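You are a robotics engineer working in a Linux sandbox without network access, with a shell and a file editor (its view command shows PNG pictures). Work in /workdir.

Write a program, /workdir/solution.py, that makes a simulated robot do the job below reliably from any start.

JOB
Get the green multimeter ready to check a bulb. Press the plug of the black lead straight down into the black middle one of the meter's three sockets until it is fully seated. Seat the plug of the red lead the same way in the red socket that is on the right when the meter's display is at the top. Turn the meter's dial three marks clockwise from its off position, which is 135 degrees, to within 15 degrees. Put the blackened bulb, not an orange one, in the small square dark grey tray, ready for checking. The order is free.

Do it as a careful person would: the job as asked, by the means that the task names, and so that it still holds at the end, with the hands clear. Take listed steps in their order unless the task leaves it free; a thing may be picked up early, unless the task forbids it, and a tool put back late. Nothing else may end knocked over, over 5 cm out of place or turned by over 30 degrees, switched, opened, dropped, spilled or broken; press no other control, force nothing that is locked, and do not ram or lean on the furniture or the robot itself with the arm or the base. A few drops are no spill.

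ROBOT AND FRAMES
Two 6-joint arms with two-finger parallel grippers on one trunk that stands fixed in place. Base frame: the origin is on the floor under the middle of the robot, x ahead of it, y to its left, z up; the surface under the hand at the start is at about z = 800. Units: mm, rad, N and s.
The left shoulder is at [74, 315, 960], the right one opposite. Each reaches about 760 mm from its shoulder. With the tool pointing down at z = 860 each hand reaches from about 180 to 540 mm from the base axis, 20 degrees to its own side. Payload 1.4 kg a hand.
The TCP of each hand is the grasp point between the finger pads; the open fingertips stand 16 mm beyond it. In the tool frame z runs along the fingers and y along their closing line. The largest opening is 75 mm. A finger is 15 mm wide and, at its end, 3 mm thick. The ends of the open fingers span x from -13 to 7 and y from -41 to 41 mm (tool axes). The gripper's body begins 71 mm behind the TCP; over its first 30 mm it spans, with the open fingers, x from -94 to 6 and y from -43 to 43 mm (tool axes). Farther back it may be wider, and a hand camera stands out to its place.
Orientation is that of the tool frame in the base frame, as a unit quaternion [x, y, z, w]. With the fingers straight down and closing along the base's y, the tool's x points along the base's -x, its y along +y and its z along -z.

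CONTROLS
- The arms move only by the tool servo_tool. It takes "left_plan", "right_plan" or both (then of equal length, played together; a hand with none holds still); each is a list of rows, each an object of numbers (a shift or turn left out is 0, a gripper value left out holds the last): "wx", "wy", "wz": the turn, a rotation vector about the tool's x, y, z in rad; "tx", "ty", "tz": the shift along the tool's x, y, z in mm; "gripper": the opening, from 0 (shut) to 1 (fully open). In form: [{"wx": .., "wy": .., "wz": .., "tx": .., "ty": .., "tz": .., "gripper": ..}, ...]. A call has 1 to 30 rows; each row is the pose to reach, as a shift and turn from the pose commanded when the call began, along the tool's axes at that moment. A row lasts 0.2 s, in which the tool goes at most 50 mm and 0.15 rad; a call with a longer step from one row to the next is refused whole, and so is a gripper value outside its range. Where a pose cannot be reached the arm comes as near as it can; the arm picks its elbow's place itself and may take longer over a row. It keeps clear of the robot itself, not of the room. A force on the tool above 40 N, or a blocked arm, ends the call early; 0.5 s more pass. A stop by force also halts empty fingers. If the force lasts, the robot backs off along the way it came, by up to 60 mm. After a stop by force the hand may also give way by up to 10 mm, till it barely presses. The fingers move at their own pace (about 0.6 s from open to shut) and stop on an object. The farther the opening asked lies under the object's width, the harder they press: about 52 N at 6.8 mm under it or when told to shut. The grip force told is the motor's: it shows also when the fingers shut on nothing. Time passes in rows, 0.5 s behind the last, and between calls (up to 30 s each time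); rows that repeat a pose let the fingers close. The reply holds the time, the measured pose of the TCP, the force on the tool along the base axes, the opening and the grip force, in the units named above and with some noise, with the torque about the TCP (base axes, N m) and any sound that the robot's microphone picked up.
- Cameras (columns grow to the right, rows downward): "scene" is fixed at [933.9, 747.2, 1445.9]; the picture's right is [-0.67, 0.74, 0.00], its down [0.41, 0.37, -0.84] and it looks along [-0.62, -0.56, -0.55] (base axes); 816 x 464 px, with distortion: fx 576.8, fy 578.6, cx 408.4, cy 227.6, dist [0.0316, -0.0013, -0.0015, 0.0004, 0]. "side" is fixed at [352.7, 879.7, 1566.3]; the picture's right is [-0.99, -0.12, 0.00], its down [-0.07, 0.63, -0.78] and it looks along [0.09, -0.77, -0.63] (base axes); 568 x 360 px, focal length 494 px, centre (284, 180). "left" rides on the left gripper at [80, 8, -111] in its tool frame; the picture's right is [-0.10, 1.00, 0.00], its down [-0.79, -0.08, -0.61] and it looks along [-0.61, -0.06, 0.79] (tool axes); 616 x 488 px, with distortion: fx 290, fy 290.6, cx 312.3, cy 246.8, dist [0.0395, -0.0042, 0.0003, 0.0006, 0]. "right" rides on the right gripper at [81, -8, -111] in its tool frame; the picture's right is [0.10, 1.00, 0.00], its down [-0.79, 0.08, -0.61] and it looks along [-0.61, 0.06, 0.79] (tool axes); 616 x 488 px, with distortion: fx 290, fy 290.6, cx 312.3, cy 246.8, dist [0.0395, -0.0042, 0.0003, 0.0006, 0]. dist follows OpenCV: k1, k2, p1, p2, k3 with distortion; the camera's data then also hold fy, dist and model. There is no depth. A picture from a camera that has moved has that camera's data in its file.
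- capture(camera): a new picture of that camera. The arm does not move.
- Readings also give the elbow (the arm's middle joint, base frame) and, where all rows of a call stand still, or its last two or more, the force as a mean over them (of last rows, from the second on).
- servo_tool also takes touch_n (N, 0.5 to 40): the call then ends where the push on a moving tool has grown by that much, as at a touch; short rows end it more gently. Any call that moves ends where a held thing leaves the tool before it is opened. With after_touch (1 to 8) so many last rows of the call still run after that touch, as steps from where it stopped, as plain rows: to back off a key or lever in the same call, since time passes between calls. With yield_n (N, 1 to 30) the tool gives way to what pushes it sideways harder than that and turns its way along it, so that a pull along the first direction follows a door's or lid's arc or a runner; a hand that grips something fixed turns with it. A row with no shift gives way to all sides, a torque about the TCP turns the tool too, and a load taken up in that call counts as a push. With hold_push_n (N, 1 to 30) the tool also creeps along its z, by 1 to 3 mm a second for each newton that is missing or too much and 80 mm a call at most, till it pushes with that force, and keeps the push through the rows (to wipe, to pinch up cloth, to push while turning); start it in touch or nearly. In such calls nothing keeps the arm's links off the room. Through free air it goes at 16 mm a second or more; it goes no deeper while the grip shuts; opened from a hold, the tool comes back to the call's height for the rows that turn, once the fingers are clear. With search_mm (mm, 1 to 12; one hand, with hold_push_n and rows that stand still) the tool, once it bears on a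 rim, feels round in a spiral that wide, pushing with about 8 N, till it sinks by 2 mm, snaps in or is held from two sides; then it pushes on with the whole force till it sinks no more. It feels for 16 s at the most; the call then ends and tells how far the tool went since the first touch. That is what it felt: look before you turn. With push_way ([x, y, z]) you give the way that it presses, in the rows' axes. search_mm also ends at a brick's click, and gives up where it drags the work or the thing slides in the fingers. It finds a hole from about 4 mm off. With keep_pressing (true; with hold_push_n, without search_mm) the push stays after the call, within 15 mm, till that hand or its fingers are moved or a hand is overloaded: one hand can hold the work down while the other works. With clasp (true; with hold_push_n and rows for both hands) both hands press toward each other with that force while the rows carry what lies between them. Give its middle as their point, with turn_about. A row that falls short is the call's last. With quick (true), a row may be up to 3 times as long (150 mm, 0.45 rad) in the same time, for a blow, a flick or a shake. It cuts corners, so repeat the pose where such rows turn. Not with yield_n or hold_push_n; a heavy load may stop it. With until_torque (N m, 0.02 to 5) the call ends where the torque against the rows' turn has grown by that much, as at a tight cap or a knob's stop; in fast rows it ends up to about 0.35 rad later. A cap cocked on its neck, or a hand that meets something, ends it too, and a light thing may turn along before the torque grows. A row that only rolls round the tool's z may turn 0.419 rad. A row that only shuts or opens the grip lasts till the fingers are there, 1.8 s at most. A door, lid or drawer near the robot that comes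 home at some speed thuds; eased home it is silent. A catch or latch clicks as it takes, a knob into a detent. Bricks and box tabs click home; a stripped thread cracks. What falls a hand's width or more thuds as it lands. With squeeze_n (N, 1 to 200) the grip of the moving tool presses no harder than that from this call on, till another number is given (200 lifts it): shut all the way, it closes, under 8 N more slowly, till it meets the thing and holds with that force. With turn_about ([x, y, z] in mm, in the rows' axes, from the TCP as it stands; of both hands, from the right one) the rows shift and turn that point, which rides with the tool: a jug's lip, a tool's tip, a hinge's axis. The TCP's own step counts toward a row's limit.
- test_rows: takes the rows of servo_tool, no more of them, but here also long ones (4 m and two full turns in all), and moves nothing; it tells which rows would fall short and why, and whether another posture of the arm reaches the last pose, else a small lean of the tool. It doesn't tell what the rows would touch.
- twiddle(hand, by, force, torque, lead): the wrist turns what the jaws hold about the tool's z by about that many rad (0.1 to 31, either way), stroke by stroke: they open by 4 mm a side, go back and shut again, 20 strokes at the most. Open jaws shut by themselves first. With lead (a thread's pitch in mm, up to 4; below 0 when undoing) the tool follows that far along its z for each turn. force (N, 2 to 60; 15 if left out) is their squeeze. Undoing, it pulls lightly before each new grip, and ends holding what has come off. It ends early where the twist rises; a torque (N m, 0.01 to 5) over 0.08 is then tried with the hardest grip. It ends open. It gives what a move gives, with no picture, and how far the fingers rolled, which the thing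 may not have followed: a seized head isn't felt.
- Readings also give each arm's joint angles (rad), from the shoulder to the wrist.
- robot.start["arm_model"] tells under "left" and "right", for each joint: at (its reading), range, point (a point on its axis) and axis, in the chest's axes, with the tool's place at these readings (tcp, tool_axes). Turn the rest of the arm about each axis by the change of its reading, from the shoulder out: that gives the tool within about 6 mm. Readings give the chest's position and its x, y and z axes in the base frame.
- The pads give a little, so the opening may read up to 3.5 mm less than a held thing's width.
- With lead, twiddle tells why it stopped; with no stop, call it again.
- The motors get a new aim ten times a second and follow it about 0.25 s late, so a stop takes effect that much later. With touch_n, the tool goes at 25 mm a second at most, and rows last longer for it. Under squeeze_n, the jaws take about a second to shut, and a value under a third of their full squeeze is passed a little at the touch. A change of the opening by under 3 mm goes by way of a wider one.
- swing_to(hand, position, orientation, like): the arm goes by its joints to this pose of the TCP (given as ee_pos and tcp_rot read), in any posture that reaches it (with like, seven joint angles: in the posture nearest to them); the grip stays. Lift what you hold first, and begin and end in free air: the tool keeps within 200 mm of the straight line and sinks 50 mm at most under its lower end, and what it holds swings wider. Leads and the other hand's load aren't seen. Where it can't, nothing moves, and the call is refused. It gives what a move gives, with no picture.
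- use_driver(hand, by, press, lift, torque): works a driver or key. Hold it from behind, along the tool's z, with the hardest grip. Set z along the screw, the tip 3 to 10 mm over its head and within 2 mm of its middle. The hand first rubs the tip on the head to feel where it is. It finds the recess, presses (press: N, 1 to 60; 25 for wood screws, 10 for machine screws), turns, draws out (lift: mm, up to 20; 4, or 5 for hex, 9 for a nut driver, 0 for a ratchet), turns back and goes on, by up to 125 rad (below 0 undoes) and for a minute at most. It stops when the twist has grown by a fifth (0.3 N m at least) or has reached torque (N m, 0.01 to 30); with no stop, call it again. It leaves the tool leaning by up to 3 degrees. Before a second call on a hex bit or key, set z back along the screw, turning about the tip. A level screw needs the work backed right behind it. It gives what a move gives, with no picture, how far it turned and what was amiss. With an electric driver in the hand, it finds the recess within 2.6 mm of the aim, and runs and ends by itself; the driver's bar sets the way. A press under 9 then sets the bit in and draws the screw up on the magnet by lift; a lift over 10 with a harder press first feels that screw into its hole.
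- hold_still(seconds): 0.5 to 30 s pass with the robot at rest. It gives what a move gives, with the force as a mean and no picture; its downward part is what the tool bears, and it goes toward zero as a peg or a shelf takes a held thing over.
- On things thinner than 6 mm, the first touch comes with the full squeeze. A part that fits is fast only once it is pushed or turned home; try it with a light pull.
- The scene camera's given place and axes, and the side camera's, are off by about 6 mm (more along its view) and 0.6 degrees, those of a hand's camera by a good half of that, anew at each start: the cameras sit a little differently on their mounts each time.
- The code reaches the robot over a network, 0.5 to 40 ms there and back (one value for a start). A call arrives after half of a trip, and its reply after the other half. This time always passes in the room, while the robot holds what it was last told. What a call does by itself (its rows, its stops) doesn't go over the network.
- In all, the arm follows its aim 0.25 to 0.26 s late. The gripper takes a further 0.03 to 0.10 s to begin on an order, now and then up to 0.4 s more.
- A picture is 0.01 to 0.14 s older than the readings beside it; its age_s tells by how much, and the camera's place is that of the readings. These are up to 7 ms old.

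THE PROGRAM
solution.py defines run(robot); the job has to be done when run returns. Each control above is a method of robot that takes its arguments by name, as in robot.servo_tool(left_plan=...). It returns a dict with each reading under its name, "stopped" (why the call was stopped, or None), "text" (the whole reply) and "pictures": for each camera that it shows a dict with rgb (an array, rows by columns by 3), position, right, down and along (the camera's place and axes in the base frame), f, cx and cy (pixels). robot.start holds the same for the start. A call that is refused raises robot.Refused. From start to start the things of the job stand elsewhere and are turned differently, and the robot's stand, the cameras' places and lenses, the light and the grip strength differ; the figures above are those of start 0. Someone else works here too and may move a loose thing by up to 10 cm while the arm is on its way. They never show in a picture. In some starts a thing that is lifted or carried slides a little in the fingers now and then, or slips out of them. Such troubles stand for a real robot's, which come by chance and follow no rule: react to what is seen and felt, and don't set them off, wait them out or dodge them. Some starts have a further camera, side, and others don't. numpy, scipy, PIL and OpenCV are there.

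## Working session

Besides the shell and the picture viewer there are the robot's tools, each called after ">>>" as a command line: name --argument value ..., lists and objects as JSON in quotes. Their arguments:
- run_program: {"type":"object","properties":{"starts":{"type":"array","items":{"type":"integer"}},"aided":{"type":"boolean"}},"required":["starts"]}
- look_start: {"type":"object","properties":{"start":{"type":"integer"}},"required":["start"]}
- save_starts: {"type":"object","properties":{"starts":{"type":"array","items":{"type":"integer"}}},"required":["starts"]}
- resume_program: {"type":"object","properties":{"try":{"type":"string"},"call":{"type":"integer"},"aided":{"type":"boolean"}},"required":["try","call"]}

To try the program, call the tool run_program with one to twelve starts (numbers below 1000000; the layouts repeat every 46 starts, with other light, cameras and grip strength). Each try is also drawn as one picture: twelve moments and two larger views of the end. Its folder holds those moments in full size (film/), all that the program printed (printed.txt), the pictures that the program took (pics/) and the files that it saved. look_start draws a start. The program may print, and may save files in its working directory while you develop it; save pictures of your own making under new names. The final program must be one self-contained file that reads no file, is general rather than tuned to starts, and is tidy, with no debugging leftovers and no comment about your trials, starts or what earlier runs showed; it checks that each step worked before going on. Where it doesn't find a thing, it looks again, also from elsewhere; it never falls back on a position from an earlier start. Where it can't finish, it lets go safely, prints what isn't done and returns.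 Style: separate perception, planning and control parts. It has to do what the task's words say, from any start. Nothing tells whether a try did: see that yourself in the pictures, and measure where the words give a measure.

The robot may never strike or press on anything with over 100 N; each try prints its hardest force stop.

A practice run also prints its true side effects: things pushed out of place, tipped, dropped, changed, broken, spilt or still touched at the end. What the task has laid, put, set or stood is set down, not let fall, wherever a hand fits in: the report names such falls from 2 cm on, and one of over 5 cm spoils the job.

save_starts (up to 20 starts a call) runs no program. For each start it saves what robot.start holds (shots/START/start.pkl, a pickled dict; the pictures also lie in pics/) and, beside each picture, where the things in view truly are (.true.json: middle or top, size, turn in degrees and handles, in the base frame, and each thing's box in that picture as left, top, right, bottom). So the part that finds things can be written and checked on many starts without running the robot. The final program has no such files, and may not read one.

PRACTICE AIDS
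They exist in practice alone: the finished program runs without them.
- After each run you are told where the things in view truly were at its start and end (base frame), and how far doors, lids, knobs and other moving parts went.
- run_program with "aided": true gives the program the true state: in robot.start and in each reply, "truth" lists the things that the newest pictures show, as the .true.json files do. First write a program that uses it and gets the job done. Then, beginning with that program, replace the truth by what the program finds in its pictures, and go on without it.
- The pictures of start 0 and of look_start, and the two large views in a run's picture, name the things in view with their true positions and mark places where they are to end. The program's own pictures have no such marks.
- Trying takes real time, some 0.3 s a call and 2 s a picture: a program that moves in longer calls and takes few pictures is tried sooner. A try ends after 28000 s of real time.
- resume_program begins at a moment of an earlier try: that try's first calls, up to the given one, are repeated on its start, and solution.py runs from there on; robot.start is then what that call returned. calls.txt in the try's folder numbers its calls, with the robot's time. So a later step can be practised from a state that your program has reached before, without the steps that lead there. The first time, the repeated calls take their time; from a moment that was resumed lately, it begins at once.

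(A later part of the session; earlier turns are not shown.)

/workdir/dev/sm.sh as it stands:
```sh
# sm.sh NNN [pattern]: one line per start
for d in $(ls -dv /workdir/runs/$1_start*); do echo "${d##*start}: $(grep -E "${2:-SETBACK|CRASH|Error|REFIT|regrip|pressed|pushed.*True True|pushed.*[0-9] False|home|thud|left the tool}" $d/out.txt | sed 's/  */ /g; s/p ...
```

```bash
cd /workdir/dev; sh sm.sh 013; wc -l src/*.py
```

```text
52: 75 p[0.1 0.1 -7.5];76 P12 73.57;77 home [-0.3 0.1 -13.4];114 p[0.6 0.2 -8.1];115 P12 77.4;116 home [-0.2 0. -13.9];147 SETBACK the bulb is no longer where it was;173 SETBACK the bulb is no longer where it was;197 SETBACK the bulb is no longer where it was;
53: 73 p[0.1 -0. -7.1];74 P12 68.34;75 home [0.1 0.1 -14.];110 p[-2.1 -1.7 1.7];120 p[-0.5 -1.5 1.7];132 p[-1. -2.2 1.7];144 p[-0.2 -1.3 1.8];156 p[0.2 -1.9 1.7];160 REFIT;170 p[-1.8 0. -1.8];182 p[-2.3 -1.5 -1.8];192 p[-1.6 -0.9 -1.7];196 REFIT;207 p[-2.2 0. 0.4];215 p[-0.8 -1. 0.4];226 p[-0.4 -1.5 0.5];238 p[-0.4 -0.5 0.4];240 SETBACK the black plug did not go into its socket;278 p[-2.1 -1.7 0.2];289 p[-0.5 -1.6 0.3];300 p[-1.3 -0.8 0.2];311 p[-0.9 -1.4 0.2];320 p[-0.5 -1. 0.2];329 p[-0.8 -1.9 0.2];341 p[-0. 0.4 0.2];353 p[0.4 -0.5 0.3];365 p[-0.3 -1.3 0.2];373 p[-0.1 -1.5 0.2];385 p[-0.2 -0.9 0.3];397 p[-0.2 -1.3 0.2];407 p[-0.1 -1.6 0.3];419 p[1.3 -1.1 0.3];421 SETBACK the black plug did not go into its socket;461 p[-1.4 -1.2 0.6];473 p[0.1 -0.4 0.7];482 p[0.8 -1.4 0.7];494 p[2. -1. 0.7];506 p[0.4 -0.3 0.7];518 p[1.2 0.8 0.6];527 p[0.9 -0.3 0.7];539 p[0.7 -0.8 0.6];551 p[1.5 0.3 0.6];561 p[2.4 -0.3 0.5];574 p[2.1 1. 0.7];586 p[-1. 1. 0.5];597 p[3.2 -0.6 0.6];609 p[2.1 -0.5 0.6];611 SETBACK the black plug did not go into its socket;
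54: 52 p[1.1 -0.4 -5.3];52 regrip -246.9;99 p[-0.3 -0.6 -6.4];100 P12 72.32;101 home [1.3 -0. -11.1];134 p[1.7 1.8 1.2];145 p[0.7 1.4 1.1];159 p[-1.5 0.1 -5.];160 P12 43.81;161 home [-0.9 -0.3 -11.7];
55: 76 p[1.4 -0.2 -0.4];88 p[-1.6 0.2 -5.8];89 P12 62.4;90 home [-0.5 0.1 -13.1];119 p[1.3 0. -7.2];120 P12 60.37;121 home [0.8 0. -13.3];
57: 79 p[-1.5 3.9 -1.1];92 p[0.1 0.4 -7.1];92 regrip -196.56;110 SETBACK the left hand lost what it carried;165 p[2.6 -2.9 -0.2];179 p[1.7 -1.6 -0.1];191 p[0.9 -2.1 -0.1];201 p[1.3 -1.6 -0.1];214 p[-1.8 -0.2 -5.];216 P15 77.26;217 home [-1.5 -0.4 -11.6];250 p[1.1 -2. -1.8];258 p[1.4 -1.2 -1.9];267 p[0.3 -1.2 -1.8];281 p[0.9 -1.8 -2.1];295 p[0.8 -0.7 -1.8];309 p[-0.2 2.9 -2.];322 p[0. 0.2 -1.9];336 p[0.7 1.6 -2.];348 p[-1.9 -0.7 -1.6];362 p[2.4 -0.3 -8.3];363 P12 55.42;364 home [0.5 -0.1 -13.];
58: 73 p[-2.5 2.9 0.1];85 p[-1.2 2.3 0.4];97 p[1.1 -0.5 -6.];97 regrip -210.75;145 p[0.4 -0.1 -6.5];147 P15 84.33;148 home [0.7 -0.1 -12.7];183 p[0.4 0.2 -8.2];184 P12 66.37;185 home [-0. -0.1 -14.3];
59: 81 p[-3.4 -0.9 0.4];92 p[1. -0.2 -5.7];92 regrip -263.17;145 p[-1.3 -9.1 0.6];159 p[1.9 0.2 -5.8];160 P12 54.3;161 home [1.1 0.2 -9.9];201 p[-1.6 1.8 -0.7];213 p[-2.8 2.9 -0.6];225 p[-2.1 -0.3 -5.9];226 P12 66.36;227 home [-1.7 -0.1 -13.];
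60: 74 p[-4.4 1.2 -0.6];87 p[-0.1 -0.2 -6.5];87 regrip -225.55;142 SETBACK the meter was not found;201 SETBACK the red plug has fallen over;247 SETBACK the red plug was not found;287 SETBACK the black socket is out of reach;332 SETBACK the black plug is no longer where it was;362 p[1.8 0.5 -8.1];363 P12 105.47;364 home [0.1 0.1 -14.];
66: 48 p[1.2 -0.1 -4.8];49 P12 53.63;50 home [0.3 0.2 -13.];84 p[0.8 0.2 -7.9];85 P12 54.4;86 home [-0.1 0. -14.5];
78: 103 p[0.9 0.1 -7.3];105 P15 False True 0.0;106 home [-0.2 0.1 -13.5];140 p[-1.6 1.8 -1.9];151 p[3. -0.3 -7.7];153 P15 False True 0.0;154 home [2. -0.4 -15.];
  206 src/a_geometry.py
  219 src/b_view.py
  359 src/c_things.py
  103 src/d_calibration.py
  212 src/e_planning.py
  153 src/f_control.py
  355 src/g_job.py
 1607 total
```

```bash
cd /workdir/dev; cat src/g_job.py
```

```text
# ======================================================================================
# The job
# ======================================================================================

class Job:
    # Places that a hand's camera is aimed at, one after another, to search the bench.
    SURVEY = {"left": [(480, 260), (620, 300), (400, 130), (600, 130), (450, 420)],
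              "right": [(540, -140), (400, -230), (600, -280), (380, -50), (620, -20)]}

    def __init__(self, robot):
        self.calibration = Calibration()
        readings = dict(robot.start)
        self.arms = {hand: Arm(robot, hand, self.calibration, readings) for hand in SIDE}
        self.eyes = Eyes(robot, self.arms, self.calibration)
        self.planner = Planner(self.calibration)
        self.seen = {}  # the things' poses as last seen
        self.socketed = {}  # the poses on the meter of the plugs that are in their sockets
        self.taken = {}  # for a hand that holds something: its pose and opening as it took it
        self.mounted = set()

    @property
    def meter(self):
        return self.calibration.meter()

    # --- Looking ---------------------------------------------------------------------

    def park(self, hand):
        arm = self.arms[hand]
        if norm(arm.pose[:3, 3] - park_pose(hand)[:3, 3]) > 30:
            arm.rise(TRAVEL_Z + 25)
            arm.travel(park_pose(hand), opening=OPEN)

    def look_at(self, hand, target, swing=0.0, distance=210.0):
        """Clear the bench of the other arm and aim this hand's camera at a point."""
        self.park("left" if hand == "right" else "right")
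        self.arms[hand].travel(self.planner.viewpoint(hand, target, swing, distance))
        if hand not in self.mounted and self.arms[hand].opening > 70 and self.eyes.learn_mount(hand):
            self.mounted.add(hand)
        return self.eyes.look(hand)

    def survey(self, hand):
        """Views of the bench: the fixed cameras' first, then the hand's from several places."""
        yield from self.eyes.overviews()
        for x, y in self.SURVEY[hand]:
            yield self.look_at(hand, np.array([x, y, BENCH_Z]), distance=270)[0]

    def sight_meter(self, hand, swing=0.0):
        """A close view of the meter; it is searched for if it is not where it was."""
        if any(self.calibration.trusted.values()):
            view, seen = self.look_at(hand, place(self.meter, DIAL), swing, 190)
            if seen is not None:
                return view
        for overview in self.survey(hand):
            pose, score = spot_meter(overview)
            if score > 0.25:
                self.calibration.doubt_meter(12, pose)
                view, seen = self.look_at(hand, place(self.meter, DIAL), swing)
                if seen is not None:
                    return view
        raise Setback("the meter was not found")

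    def locate(self, hand, name, spot, swings=(0,)):
        """A thing's pose and the close views that show it; spot rates what some views show.

        The longer the search takes, the poorer a likeness will do."""
        def ranked(views):
            return sorted(spot(views), key=lambda candidate: -candidate[0])

        def leads():
            if name in self.seen:
                yield self.seen[name]
            for view in self.survey(hand):
                yield from (pose for merit, pose in ranked([view])[:2] if merit > 0.55)

        visited, best = [], (0, None, None)
        for lead in leads():
            while all(norm(lead[:2, 3] - point[:2]) > 45 for point in visited):
                visited.append(np.r_[lead[:2, 3], BENCH_Z + 15])
                views = [self.look_at(hand, visited[-1], swing)[0] for swing in swings]
                for merit, lead in ranked(views)[:1]:
                    if merit > best[0] and norm(lead[:2, 3] - visited[-1][:2]) <= 45:
                        best = merit, lead, views
            if best[0] > max(0.7, 0.87 - 0.03 * len(visited)):
                break
        if best[0] < 0.65:
            raise Setback(f"the {name} was not found")
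        self.seen[name] = best[1]
        return best[1:]

    # --- The dial --------------------------------------------------------------------

    def dial_angle(self, hand):
        for swing in (0, 0.6, -0.6):
            angle = read_dial(self.sight_meter(hand, swing), self.meter)
            if angle is not None:
                return angle
        raise Setback("the dial's pointer was not seen")

    def set_dial(self):
        hand = "left"
        for _ in range(8):
            angle = self.dial_angle(hand)
            if abs(angle - DIAL_GOAL) < 7 * DEG:
                return
            chosen, opening, poses = self.planner.dial_stroke(angle, DIAL_GOAL)
            poses = inv(self.meter) @ np.array(poses)
            if chosen != hand:
                hand = chosen
                self.sight_meter(hand)
            self.stroke_dial(self.arms[hand], opening, poses)
        raise Setback("the dial does not stay at its mark")

    def stroke_dial(self, arm, opening, poses):
        """Take the dial's bar and turn it through these poses, given in the meter's frame."""
        before = self.meter
        arm.travel(self.meter @ poses[0], opening=opening)
        if self.eyes.look(arm.hand)[1] is None or norm((self.meter - before)[:3, 3]) > 10:
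            return arm.open()
        arm.settle(raised(self.meter @ poses[0], 14), 3)
        self.eyes.look(arm.hand)
        arm.settle(raised(self.meter @ poses[0], 0.5), 1.5)
        if abs(arm.grip(30) - (opening - 20)) < 5:
            off = inv(self.meter @ poses[0]) @ arm.pose
            aims = [arm.aim] + [arm.bearing_on(self.meter @ pose @ off, 12 * UP, -3 * UP) for pose in poses]
            arm.play([aim for pair in zip(aims, aims[1:]) for aim in np.linspace(*pair, 4)[1:]])
            arm.press(self.meter @ poses[-1] @ off, 12 * UP, 0)
        arm.open(opening)
        arm.rise()
        arm.open()

    # --- Holding things ----------------------------------------------------------------

    def take(self, arm, name, squeeze, widths):
        if not widths[0] < arm.grip(squeeze) < widths[1]:
            raise Setback(f"the fingers missed the {name}")
        self.taken[arm.hand] = arm.pose, arm.opening

    def holds(self, arm):
        return arm.hand in self.taken and arm.opening > 0.6 * self.taken[arm.hand][1]

    def carry(self, arm, goal, straight=False):
        if not arm.move(goal, 10 if straight else 15, straight) or not self.holds(arm):
            raise Setback(f"the {arm.hand} hand " + (
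                "was held up" if self.holds(arm) else "lost what it carried"))

    def release(self, arm):
        self.taken.pop(arm.hand, None)
        if arm.opening < 30:
            arm.open(max(19, arm.opening + 9))
        arm.rise()
        arm.open()

    def let_go(self):
        """Put back what a hand still holds where it took it, and clear both hands."""
        for arm in self.arms.values():
            if self.holds(arm):
                origin = self.taken[arm.hand][0]
                with suppress(Setback):
                    arm.travel(origin, 15)
                    arm.settle(raised(origin, 10), 3)
                    arm.move(origin, 3, True)
            self.release(arm)

    # --- The plugs -------------------------------------------------------------------

    def plugs_on_meter(self):
        return [self.meter @ pose for pose in self.socketed.values()]

    def find_plug(self, colour):
        """The plug's pose and close views of it."""
        if colour in self.socketed:
            on_meter, views = self.socketed.pop(colour), []
            self.sight_meter("left")
            for swing in (-0.6, 0.6):
                views.append(self.look_at("left", place(self.meter @ on_meter, PLUG_HEAD), swing)[0])
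            return turned_plug(views, colour, self.meter @ on_meter), views
        return self.locate("left", colour + " plug",
                           lambda views: spot_plug(colour, self.meter, views), (-0.6, 0.6))

    def take_plug(self, colour):
        """Grip a standing plug by its barrel."""
        arm, name = self.arms["left"], colour + " plug"
        plug, views = self.find_plug(colour)
        if plug[2, 2] < 0.7:
            raise Setback(f"the {name} has fallen over")
        others = self.plugs_on_meter() or [
            pose for merit, pose in spot_plug(OTHER[colour], self.meter, views) if merit > 0.85][:1]
        boxes = meter_boxes(self.meter) + [part for other in others for part in plug_boxes(other)]
        hold, trail = self.planner.plug_grasp(colour, plug, tail_heading(views, colour, plug),
                                              self.plugs_on_meter(), boxes)
        arm.travel(plug @ hold, opening=36)
        spread = doubt(2, (0.03, 0.03, 0.08))
        for least, height in ((0.5, 25), (0.4, 0), (0.25, None)):
            fit, merit = follow_plug(self.eyes.look("left")[0], colour, plug, spread + doubt(2, 0.02))
            if merit < least:
                raise Setback(f"the {name} is no longer where it was")
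            plug, spread = fit.pose, fit.spread
            if height is not None or norm((plug @ hold - arm.pose)[:3, 3]) > 2.5:
                arm.settle(raised(plug @ hold, height or 0), 3 if height else 1.5)
        self.seen[name] = plug
        held = HeldPlug(colour, inv(arm.pose) @ plug, trail)
        self.take(arm, name, 200, (7.8, 10))
        return held

    def over_seat(self, held, seat, height):
        """The tool's pose with the pin's tip this high over the mouth of its socket."""
        return raised(self.meter @ seat, SEATED_DEPTH + height) @ inv(held.pose)

    def pin_place(self, held, seat):
        """Where the pin's tip is, from the mouth of its socket; the loaded arm reads too low."""
        arm = self.arms["left"]
        meter = self.eyes.look("left", learn=False)[1]
        meter = inv(raised(arm.pose, 1)) @ self.meter if meter is None else meter
        return place(inv(meter @ seat), held.tip) - SEATED_DEPTH * UP

    def bring_plug(self, held):
        """Carry the plug over its socket; gives its seat on the meter and its lead's winding."""
        arm = self.arms["left"]
        self.carry(arm, raised(arm.pose, CARRY_Z - place(arm.pose, held.tip)[2]), True)
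        held.refit(self.eyes.look("left")[0], arm.pose)
        for _ in range(3):
            before = self.meter
            seat, wound = cheapest(
                self.planner.seating(held.colour, inv(held.pose), held.trail, self.plugs_on_meter()),
                f"the {held.colour} socket is out of reach")
            self.carry(arm, self.over_seat(held, seat, 30))
            view, seen = self.eyes.look("left")
            held.refit(view, arm.pose)
            if seen is None:
                self.sight_meter("left")
                self.carry(arm, self.over_seat(held, seat, 30))
            if norm((self.meter - before)[:3, 3]) < 10:
                arm.settle(self.over_seat(held, seat, 12), 3)
                held.refit(self.eyes.look("left")[0], arm.pose)
                return seat, wound
        raise Setback("the meter keeps moving")

    def taps(self, held, seat):
        """Set the pin down where the hole most likely is; gives its depth whenever it sinks in."""
        arm = self.arms["left"]
        search = HoleSearch()
        for _ in range(14):
            arm.settle(self.over_seat(held, seat, 5), 1.5)
            if held.refit(self.eyes.look("left")[0], arm.pose, 4):
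                note("REFIT")
                search = HoleSearch()
                continue
            if not self.holds(arm):
                raise Setback(f"the {held.colour} plug slipped out of the fingers")
            arm.land(held.tip, place(self.meter @ seat, [*search.best(), SEATED_DEPTH - 1]))
            note("landed", search.best(), place(inv(self.meter @ seat) @ arm.pose, held.tip) - SEATED_DEPTH * UP)
            arm.press(raised(arm.pose, -3), held.tip, 5, wobble=3)
            tip = self.pin_place(held, seat)
            note("pressed", tip)
            if tip[2] < -3.5:
                yield tip
            search.missed(tip, place(inv(held.pose), self.eyes.mounts["left"][:3, 3]))
            arm.press(arm.pose, held.tip, 0)
            arm.move(raised(arm.pose, 5 - tip[2]), 3, True)

    def push_home(self, held, seat):
        """Press ever harder until the plug snaps in; gives how deep it has got."""
        arm = self.arms["left"]
        for force in (12, 15, 18, 21, 25, 30):
            went = arm.press(self.over_seat(held, seat, -SEATED_DEPTH), held.tip, force, 2 * (force > 15))
            snapped = arm.heard("snap")
            note("pushed", force, went, snapped, norm((tcp_pose("left", arm.aim) - tcp_pose("left", arm.joints))[:3, 3]))
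            if snapped or not went:
                break
        tip = self.pin_place(held, seat)
        note("home", tip)
        arm.press(arm.pose, held.tip, 1)
        return snapped or tip[2] < 2 - SEATED_DEPTH

    def seat_plug(self, colour):
        arm = self.arms["left"]
        for regrip in (not set(self.socketed) - {colour}, False):
            held = self.take_plug(colour)
            seat, wound = self.bring_plug(held)
            for tip in self.taps(held, seat):
                if regrip and abs(wound) > 2.2 and tip[2] < -5:
                    note("regrip", wound / DEG)
                    arm.press(arm.pose, held.tip, 0)
                    self.socketed[colour] = raised(seat, 7)
                    self.release(arm)
                    break
                if self.push_home(held, seat @ frame(tip * [0.7, 0.7, 0])):
                    self.socketed[colour] = seat
                    return self.release(arm)
            else:
                raise Setback(f"the {colour} plug did not go into its socket")

    # --- The bulb --------------------------------------------------------------------

    def tray_bulb(self):
        arm = self.arms["right"]

        def spot(views):
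            return spot_bulb(self.meter, views)

        if not self.calibration.trusted["right"]:
            self.sight_meter("right")
        for _ in range(3):
            tray, _ = self.locate("right", "tray", spot_tray)
            bulb, views = self.locate("right", "blackened bulb", spot)
            hold = self.planner.bulb_grasp(bulb, tray, views[0])
            bulb = level(bulb, bulb[2, 3])
            arm.travel(bulb @ hold, opening=39)
            for height in (45, 22):
                arm.settle(raised(bulb @ hold, height), 3)
                merit, pose = max(spot([self.eyes.look("right")[0]]), key=lambda candidate: candidate[0], default=(0, bulb))
                if merit < 0.4 or norm((pose - bulb)[:3, 3]) > 15:
                    raise Setback("the bulb is no longer where it was")
                bulb[:2, 3] = pose[:2, 3]
            arm.settle(bulb @ hold, 2)
            self.eyes.look("right")
            self.take(arm, "bulb", 15, (21, 27))
            hold = inv(bulb) @ arm.pose
            goal = cheapest(self.planner.bulb_placings(hold, tray), "the tray is out of reach")
            self.carry(arm, raised(arm.pose, 60), True)
            self.eyes.look("right")
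            self.carry(arm, raised(goal, 57))
            note("tray shows", tray_shows(self.eyes.look("right")[0], tray), arm.opening)
            arm.settle(raised(goal, 6), 3)
            arm.press(raised(goal, -2), inv(hold)[:3, 3], 2)
            self.eyes.look("right")
            self.release(arm)
            self.look_at("right", tray[:3, 3])
            return


def run(robot):
    job = Job(robot)
    steps = {"the dial is not set": job.set_dial,
             "the red plug is not seated": partial(job.seat_plug, "red"),
             "the black plug is not seated": partial(job.seat_plug, "black"),
             "the blackened bulb is not in the tray": job.tray_bulb}
    for hand in SIDE:
        job.park(hand)
    for undone, step in steps.items():
        for _ in range(3):
            try:
                note("STEP", undone)
                step()
                break
            except (Setback, robot.Refused) as setback:
                reason = setback
                job.let_go()
        else:
            print(f"Not done: {undone} ({reason}).")
    job.sight_meter("left")
    for hand in SIDE:
        job.park(hand)
```

```bash
cd /workdir/dev; cat src/f_control.py; cat src/e_planning.py
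```

```text
# ======================================================================================
# Control
# ======================================================================================

class Arm:
    """One arm, moved in true poses."""

    ROW_KEYS = ("tx", "ty", "tz", "wx", "wy", "wz")
    # How far each joint's aim can move before friction lets the joint follow.
    STICTION = np.array([0.0035, 0.017, -0.015, 0.010, 0.007, 0.007])
    STIFFNESS = np.array([80e3, 80e3, 80e3, 10e3, 10e3, 10e3])  # of the joints, in N mm / rad

    def __init__(self, robot, hand, calibration, readings):
        self.robot, self.hand, self.calibration, self.readings = robot, hand, calibration, readings
        self.aim = self.joints

    @property
    def joints(self):
        axes = Rotation.from_quat(self.readings[self.hand + "_tcp_rot"]).as_matrix()
        return joints_for(self.hand, frame(self.readings[self.hand + "_ee_pos"], axes))

    @property
    def pose(self):
        return self.calibration.tool(self.hand, self.joints)

    @property
    def opening(self):
        return self.readings[self.hand + "_gripper_width"]

    def heard(self, sound):
        return any(line.startswith("heard") and sound in line
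                   for line in self.readings["text"].splitlines())

    def play(self, path, opening=None, **options):
        """Run through these joint aims; gives whether the arm went through with them."""
        for first in range(0, len(path), 30):
            origin, rows = inv(tcp_pose(self.hand, self.aim)), []
            for joints in path[first:first + 30]:
                self.aim = np.clip(joints, JOINT_LOW - 0.04, JOINT_HIGH)
                step = unscrew(origin @ tcp_pose(self.hand, self.aim))
                rows.append(dict(zip(self.ROW_KEYS, step.tolist())))
                if opening is not None:
                    rows[-1]["gripper"] = float(opening / OPEN)
            reply = self.robot.servo_tool(**{self.hand + "_plan": rows}, **options)
            self.readings.update(reply)
            if reply["stopped"] or "out of reach" in reply["text"]:
                self.aim = self.joints
                return False
        return True

    def nearest(self, pose):
        """The joints for a pose, which is drawn in toward the shoulder if it is too far out."""
        inward = unit((arm_root(self.hand) - pose[:3, 3]) * [1, 1, 0])
        for distance in range(0, 80, 2):
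            joints = self.calibration.joints(self.hand, frame(distance * inward) @ pose)
            if joints[2] > JOINT_LOW[2] and joints[3] < JOINT_HIGH[3]:
                break
        return np.clip(joints, JOINT_LOW, JOINT_HIGH)

    def route(self, goal, stride, straight):
        """Joint aims from the present aim to a pose, at most stride apart."""
        first, last = self.aim, self.nearest(goal)
        start = self.calibration.tool(self.hand, first)

        def waypoint(share):
            pose = start @ screw(share * unscrew(inv(start) @ goal))
            if not straight:
                swung = self.calibration.tool(self.hand, first + share * (last - first))
                pose = raised(swung, pose[2, 3] - swung[2, 3])
            return self.nearest(pose)

        for count in range(1, 200):
            path = [waypoint(share) for share in np.arange(1, count + 1) / count]
            poses = [tcp_pose(self.hand, joints) for joints in [first] + path]
            steps = np.array([unscrew(inv(a) @ b) for a, b in zip(poses, poses[1:])])
            if (norm(steps.reshape(-1, 2, 3), axis=2) < [stride, min(0.14, stride / 120)]).all():
                break
        return path

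    def move(self, goal, stride=35.0, straight=False, opening=None, **options):
        return self.play(self.route(goal, stride, straight), opening, **options)

    def rise(self, height=TRAVEL_Z, stride=15.0):
        """Go straight up to this height, drawing the hand in where the reach ends."""
        goal = self.calibration.tool(self.hand, self.aim)
        if goal[2, 3] < height - 12:
            goal[2, 3] = height
            self.move(goal, stride, True)

    def travel(self, goal, stride=35.0, opening=None):
        """Go to a pose, or to the place above it, at a height that clears the bench."""
        self.rise()
        if not self.move(raised(goal, max(0, TRAVEL_Z - 10 - goal[2, 3])), stride, opening=opening):
            raise Setback(f"the {self.hand} arm was held up on its way")

    def shiver(self, joints, strength=1.6, count=10):
        """Aims that swing ever less about these joints, so that friction leaves no offset."""
        return [joints + self.STICTION * strength * (-1)**i * (1 - i / count)
                for i in range(count + 1)]

    def settle(self, goal, tolerance=1.2, tries=3):
        """Come to rest on a nearby pose in free air."""
        for _ in range(tries):
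            path = self.route(goal, 12, True)
            if not self.play(path + self.shiver(path[-1])):
                raise Setback(f"the {self.hand} hand met something")
            miss = norm(self.pose[:3, 3] - goal[:3, 3])
            if miss < tolerance:
                break
            if miss > 2.5:  # more than friction explains: the arm's command is not what was thought
                self.aim += 0.8 * (self.joints - self.aim)

    def land(self, point, target, tolerance=0.0015):
        """Put a point of the tool down on a target a few millimetres below it.

        The light wrist joints take aim while friction holds the others; then the shoulder
        alone lowers the hand, on a path that friction cannot bend."""
        def turns():
            return np.linalg.solve(jacobian(self.hand, self.joints, point)[:, [1, 3, 4]],
                                   target - place(self.pose, point))

        for _ in range(5):
            if norm(turns()[1:]) < tolerance:
                break
            aim = np.r_[self.aim[:3], self.joints[3:5] + np.clip(turns()[1:], -0.05, 0.05), self.aim[5]]
            self.play(self.shiver(aim, np.array([0, 0, 0, 1.6, 1.6, 0]), 8))
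        aim = self.aim.copy()
        aim[1] = self.joints[1] + turns()[0] + 1.8 * self.STICTION[1]
        self.play(list(np.linspace(self.aim, aim, 7)[1:]))

    def bearing_on(self, pose, point, force):
        """The joint aims at which the soft arm holds a pose while a point of it exerts a force."""
        joints = self.calibration.joints(self.hand, pose)
        return joints + force @ jacobian(self.hand, joints, point) / self.STIFFNESS

    def press(self, pose, point, force, wobble=0.0):
        """Press down with a point of the tool, also leaning all round with the wobble's force."""
        aim = self.bearing_on(pose, point, -force * UP)
        path = list(np.linspace(self.aim, aim, 4 + int(np.abs(aim - self.aim).sum() / 0.05))[1:])
        if wobble:
            sideways = np.tile(ring(6), (2, 1)) * np.linspace(wobble, wobble / 2, 12)[:, None]
            path += list(self.bearing_on(pose, point, sideways - force * UP)) + [aim]
        return self.play(path)

    def grip(self, squeeze):
        """Shut the fingers on what is between them; gives the opening that is left."""
        self.play([self.aim] * 7, 0, squeeze_n=squeeze)
        return self.opening

    def open(self, opening=OPEN):
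        self.play([self.aim] * 3, opening)


# ======================================================================================
# Planning
# ======================================================================================

TRAVEL_Z = 905.0  # with the TCP this high the hand clears everything on the bench
CARRY_Z = 868.0  # and with its foot this high, a carried thing does
LEADS_FROM = np.array([WORK_AREA[1, 0], 250.0])  # the leads come from the far left of the bench
Box = namedtuple("Box", "pose half")


def box(pose, middle, half):
    return Box(pose @ frame(middle), np.array(half, float))


def meter_boxes(meter):
    """The case, the row of buttons, the dial's disc and, last, the sweep of the dial's bar."""
    return [box(meter, (0, 0, -19), (*METER_HALF, 20)), box(meter, (0, 26.5, 0), (34, 7, 6)),
            box(meter, DIAL, (19, 19, 4.5)), box(meter, DIAL, (19, 19, 14))]


def plug_boxes(plug):
    return [box(plug, (0, 0, PLUG_HEIGHT / 2), (4.6, 4.6, PLUG_HEIGHT / 2)),
            box(plug, (14, 0, TAIL_HEIGHT), (14, 3, 3.5))]


def tray_boxes(tray):
    return [box(tray @ turn("z", k * np.pi / 2), (TRAY_HALF - 2, 0, 0),
                (2, TRAY_HALF, TRAY_HEIGHT / 2)) for k in range(4)]


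@cache
def hand_points(hand, opening):
    """Points all over a hand, in the tool frame."""
    lines = [np.linspace(a, b, 7) for part in hand_parts(hand, opening)
             for a, b in combinations(part, 2)]
    return np.unique(np.vstack(lines).round(1), axis=0)


def gaps(points, boxes):
    """How far each point is from the nearest box."""
    return np.min([(np.abs(place(inv(b.pose), points)) - b.half).max(1) for b in boxes], 0)


def fingertip_pose(point, heading, lean):
    """The tool pose that puts the lowest part of the fingertips at this point."""
    lowest = np.array([np.clip(1 + 12 * lean, -5, 6.8), 0, 15])
    pose = tool_pose(point, heading, lean) @ frame(-lowest)
    return raised(pose, point[2] - place(pose, FINGER)[:, 2].min())


def plug_hold(heading, lean):
    """The tool's pose in a plug's frame for a hold on its barrel."""
    return fingertip_pose(18.5 * UP, heading, lean)


def globe_hold(heading, lean, cant):
    """The tool's pose in a bulb's frame for a hold on its globe, canted to one side."""
    return turn("z", heading) @ turn("x", cant) @ fingertip_pose((8 * abs(cant) - 8) * UP, 0, lean)


def park_pose(hand):
    return tool_pose((290, 390 * SIDE[hand], 960), 0.35 * SIDE[hand], 0.2)


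def cheapest(options, trouble):
    """The rest of the option whose first entry, its cost, is least."""
    best = min(options, key=lambda option: option[0], default=[np.inf])
    if best[0] == np.inf:
        raise Setback(trouble)
    return best[1:] if len(best) > 2 else best[1]


class HoleSearch:
    """How likely a socket's hole is at each spot round the place where it is expected."""

    SPOTS = np.moveaxis(np.mgrid[-6:6.1:0.25, -4:4.1:0.25], 0, -1)
    TOUCH = -1.3  # the height at which a pin reads when it stands on the meter's face

    def __init__(self):
        self.odds = (1 + ((self.SPOTS / [3.2, 1.8])**2).sum(-1))**-2.5
        self.touched = False

    def best(self):
        odds = cv2.GaussianBlur(self.odds, (0, 0), 3, borderType=cv2.BORDER_CONSTANT)
        return self.SPOTS.reshape(-1, 2)[odds.argmax()]

    def missed(self, tip, to_camera):
        """The pin stood here; if it read too high or low, it was misjudged along the sight line."""
        self.odds *= 1 - 0.9 * np.exp(-(norm(self.SPOTS - tip[:2], axis=-1) / 1.4)**4)
        if not self.touched:
            shift = (tip[2] - self.TOUCH) * np.clip(to_camera[0] / to_camera[2], -1.3, 1.3)
            self.odds *= 0.1 + np.exp(-0.5 * ((self.SPOTS[..., 0] - shift) / 1.5)**2)
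        self.touched = True


class Planner:
    """Chooses poses that an arm reaches with room to spare and that touch nothing."""

    def __init__(self, calibration):
        self.calibration = calibration

    def slack(self, hand, pose):
        """How far the joints are from their limits at this pose."""
        joints = self.calibration.joints(hand, pose)
        return np.minimum(joints - JOINT_LOW, JOINT_HIGH - joints).min()

    def cost(self, hand, pose, opening, boxes, lift=12.0):
        """How awkward it is to come down into a pose; infinite where that cannot be done."""
        slack = min(self.slack(hand, pose), self.slack(hand, raised(pose, lift)))
        if slack < 0.04:
            return np.inf
        points = hand_points(hand, opening)
        placed = place(pose, points)
        room = np.minimum(gaps(placed, boxes), placed[:, 2] - BENCH_Z + 4)
        room = (room - 0.035 * norm(points, axis=1)).min()
        return np.inf if room < 0 else 0.15 / slack + 2 / (1 + room)

    def viewpoint(self, hand, target, swing, distance):
        """A pose high over the bench from which the hand's camera has the target in sight."""
        spot = camera_mount(hand)[:3, 3] + distance * np.array([-0.27, 0, 0.96])
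        outward = bearing(target - arm_root(hand))
        options = []
        for lean, share, back in product(range(-5, 51, 5), (1, 0.5, 0), range(0, 451, 30)):
            pose = tool_pose(target, outward + share * swing, lean * DEG) @ frame(-spot)
            pose[:3, 3] -= back * turn("z", outward)[:3, 0]
            pose[2, 3] = max(pose[2, 3], TRAVEL_Z - 10)
            if self.slack(hand, pose) > 0.1:
                options.append((abs(lean - 5) + 25 * (1 - share) + back / 2, pose))
        return cheapest(options, "no place to look from")

    def dial_stroke(self, start, goal):
        """The hand, its opening and its poses for turning the dial as far as one hold allows."""
        meter = self.calibration.meter()
        angles = np.linspace(start, goal, max(1, round(abs(goal - start) / (15 * DEG))) + 1)
        options = []
        for hand, quarter, lean in product(SIDE, range(4), range(0, 51, 5)):
            opening = 60 if quarter % 2 else 28  # across the bar's ends, or its sides
            poses = [meter @ fingertip_pose(DIAL + 7 * UP, quarter * np.pi / 2 - angle, lean * DEG)
                     for angle in angles]
            costs = list(takewhile(np.isfinite, (
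                self.cost(hand, pose, opening, meter_boxes(meter)[:-1]) for pose in poses)))
            count = len(costs) if len(costs) == len(poses) else (len(costs) - 1) // 3 * 3 + 1
            if count > 1:
                options.append((max(costs[:count]) + lean / 30 + 1.5 * (quarter % 2) - 0.4 * count,
                                hand, opening, poses[:count]))
        return cheapest(options, "the dial is out of reach")

    def seating(self, colour, hold, trail, seated):
        """For a hold on a plug, options of cost, its seat on the meter and its lead's winding.

        trail is the tail's heading less the hand's. The lead should run straight back to
        where it comes from: wound round, it would fall across the sockets."""
        meter = self.calibration.meter()
        socket = place(meter, SOCKETS[colour] * [1, 1, 0] - SEATED_DEPTH * UP)
        other = place(meter, SOCKETS["red" if colour == "black" else "black"])
        taken = [b for plug in seated for b in plug_boxes(plug)]
        outward = bearing(socket - arm_root("left"))
        for swing in np.arange(-110, 111, 10) * DEG:
            yaw = outward + swing - heading_of(hold)
            plug = frame(socket) @ turn("z", yaw)
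            toward_other = abs(wrap(yaw - bearing(other - socket)))
            tail = place(plug, between((5, 0, TAIL_HEIGHT), (30, 0, TAIL_HEIGHT), 6))
            if toward_other > 40 * DEG and (not taken or gaps(tail, taken).min() > 5):
                wound = outward + swing + trail - bearing(LEADS_FROM - socket[:2])
                cost = self.cost("left", plug @ hold, 17, meter_boxes(meter) + taken, 20)
                cost += 0.3 * swing**2 + 0.5 * wound**2 + 2 * ramp(toward_other, 90 * DEG, 40 * DEG)
                yield cost, inv(meter) @ plug, wound

    def plug_grasp(self, colour, plug, tail, seated, boxes):
        """A hold on a standing plug that is good both for taking and for seating it, and its trail.

        The closing fingers turn a plug whose tail lies askew between them."""
        outward = bearing(plug[:3, 3] - arm_root("left"))
        options = []
        for trail, lean in product(np.arange(-2, 3) * np.pi, np.arange(5, 53, 4) * DEG):
            skews = [skew for skew in np.arange(-60, 61, 10) * DEG
                     if abs(tail + skew - trail - outward) < JOINT_HIGH[5]]
            seats = self.seating(colour, plug_hold(-trail, lean), trail, seated) if skews else ()
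            later = min((seat[0] for seat in seats), default=np.inf)
            for skew in skews if later < np.inf else ():
                hold = plug_hold(skew - trail, lean)
                options.append((later + self.cost("left", plug @ hold, 36, boxes) + 8 * skew**2
                                + 3 * (lean - 25 * DEG)**2 + 0.5 * abs(trail), hold, trail))
        return cheapest(options, f"no way to take the {colour} plug to its socket")

    def bulb_placings(self, hold, tray):
        """Options of cost and the tool's pose with the bulb lying in the tray."""
        boxes = meter_boxes(self.calibration.meter()) + tray_boxes(tray)
        for yaw in np.arange(0, 360, 15) * DEG:
            bulb = level(tray, BENCH_Z + TRAY_FLOOR + GLOBE_RADIUS) @ turn("z", yaw) @ frame(-BULB_MIDDLE)
            swing = wrap(heading_of(bulb @ hold) - bearing(tray[:3, 3] - arm_root("right")))
            yield self.cost("right", bulb @ hold, 33, boxes, 35) + 0.2 * swing**2, bulb @ hold

    def bulb_grasp(self, bulb, tray, view):
        """The tool's pose in the frame of the levelled bulb, for a hold on its globe."""
        bulb = level(bulb, bulb[2, 3])
        boxes = meter_boxes(self.calibration.meter()) + tray_boxes(tray)
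        options = []
        for end, skew, lean, cant in product((0, np.pi), np.arange(-45, 46, 15) * DEG,
                                             np.arange(0, 41, 8) * DEG, np.arange(-20, 21, 10) * DEG):
            hold = globe_hold(end + skew, lean, cant)
            cost = self.cost("right", bulb @ hold, 39, boxes + [box(bulb, (25, 0, -4), (9, 7, 7))])
            if cost < np.inf:
                points = place(bulb @ hold, hand_points("right", 39))
                low = view.pixels(points[points[:, 2] < BENCH_Z + 42])
                cost += 30 * sample(view.blurred("black", 2), low).mean()
                options.append((cost + 3 * skew**2 + 2 * lean + 8 * cant**2, hold))
        options.sort(key=lambda option: option[0])
        return cheapest(((cost + min(c for c, _ in self.bulb_placings(hold, tray)), hold)
                         for cost, hold in options[:40]), "no way to take the bulb to the tray")
```

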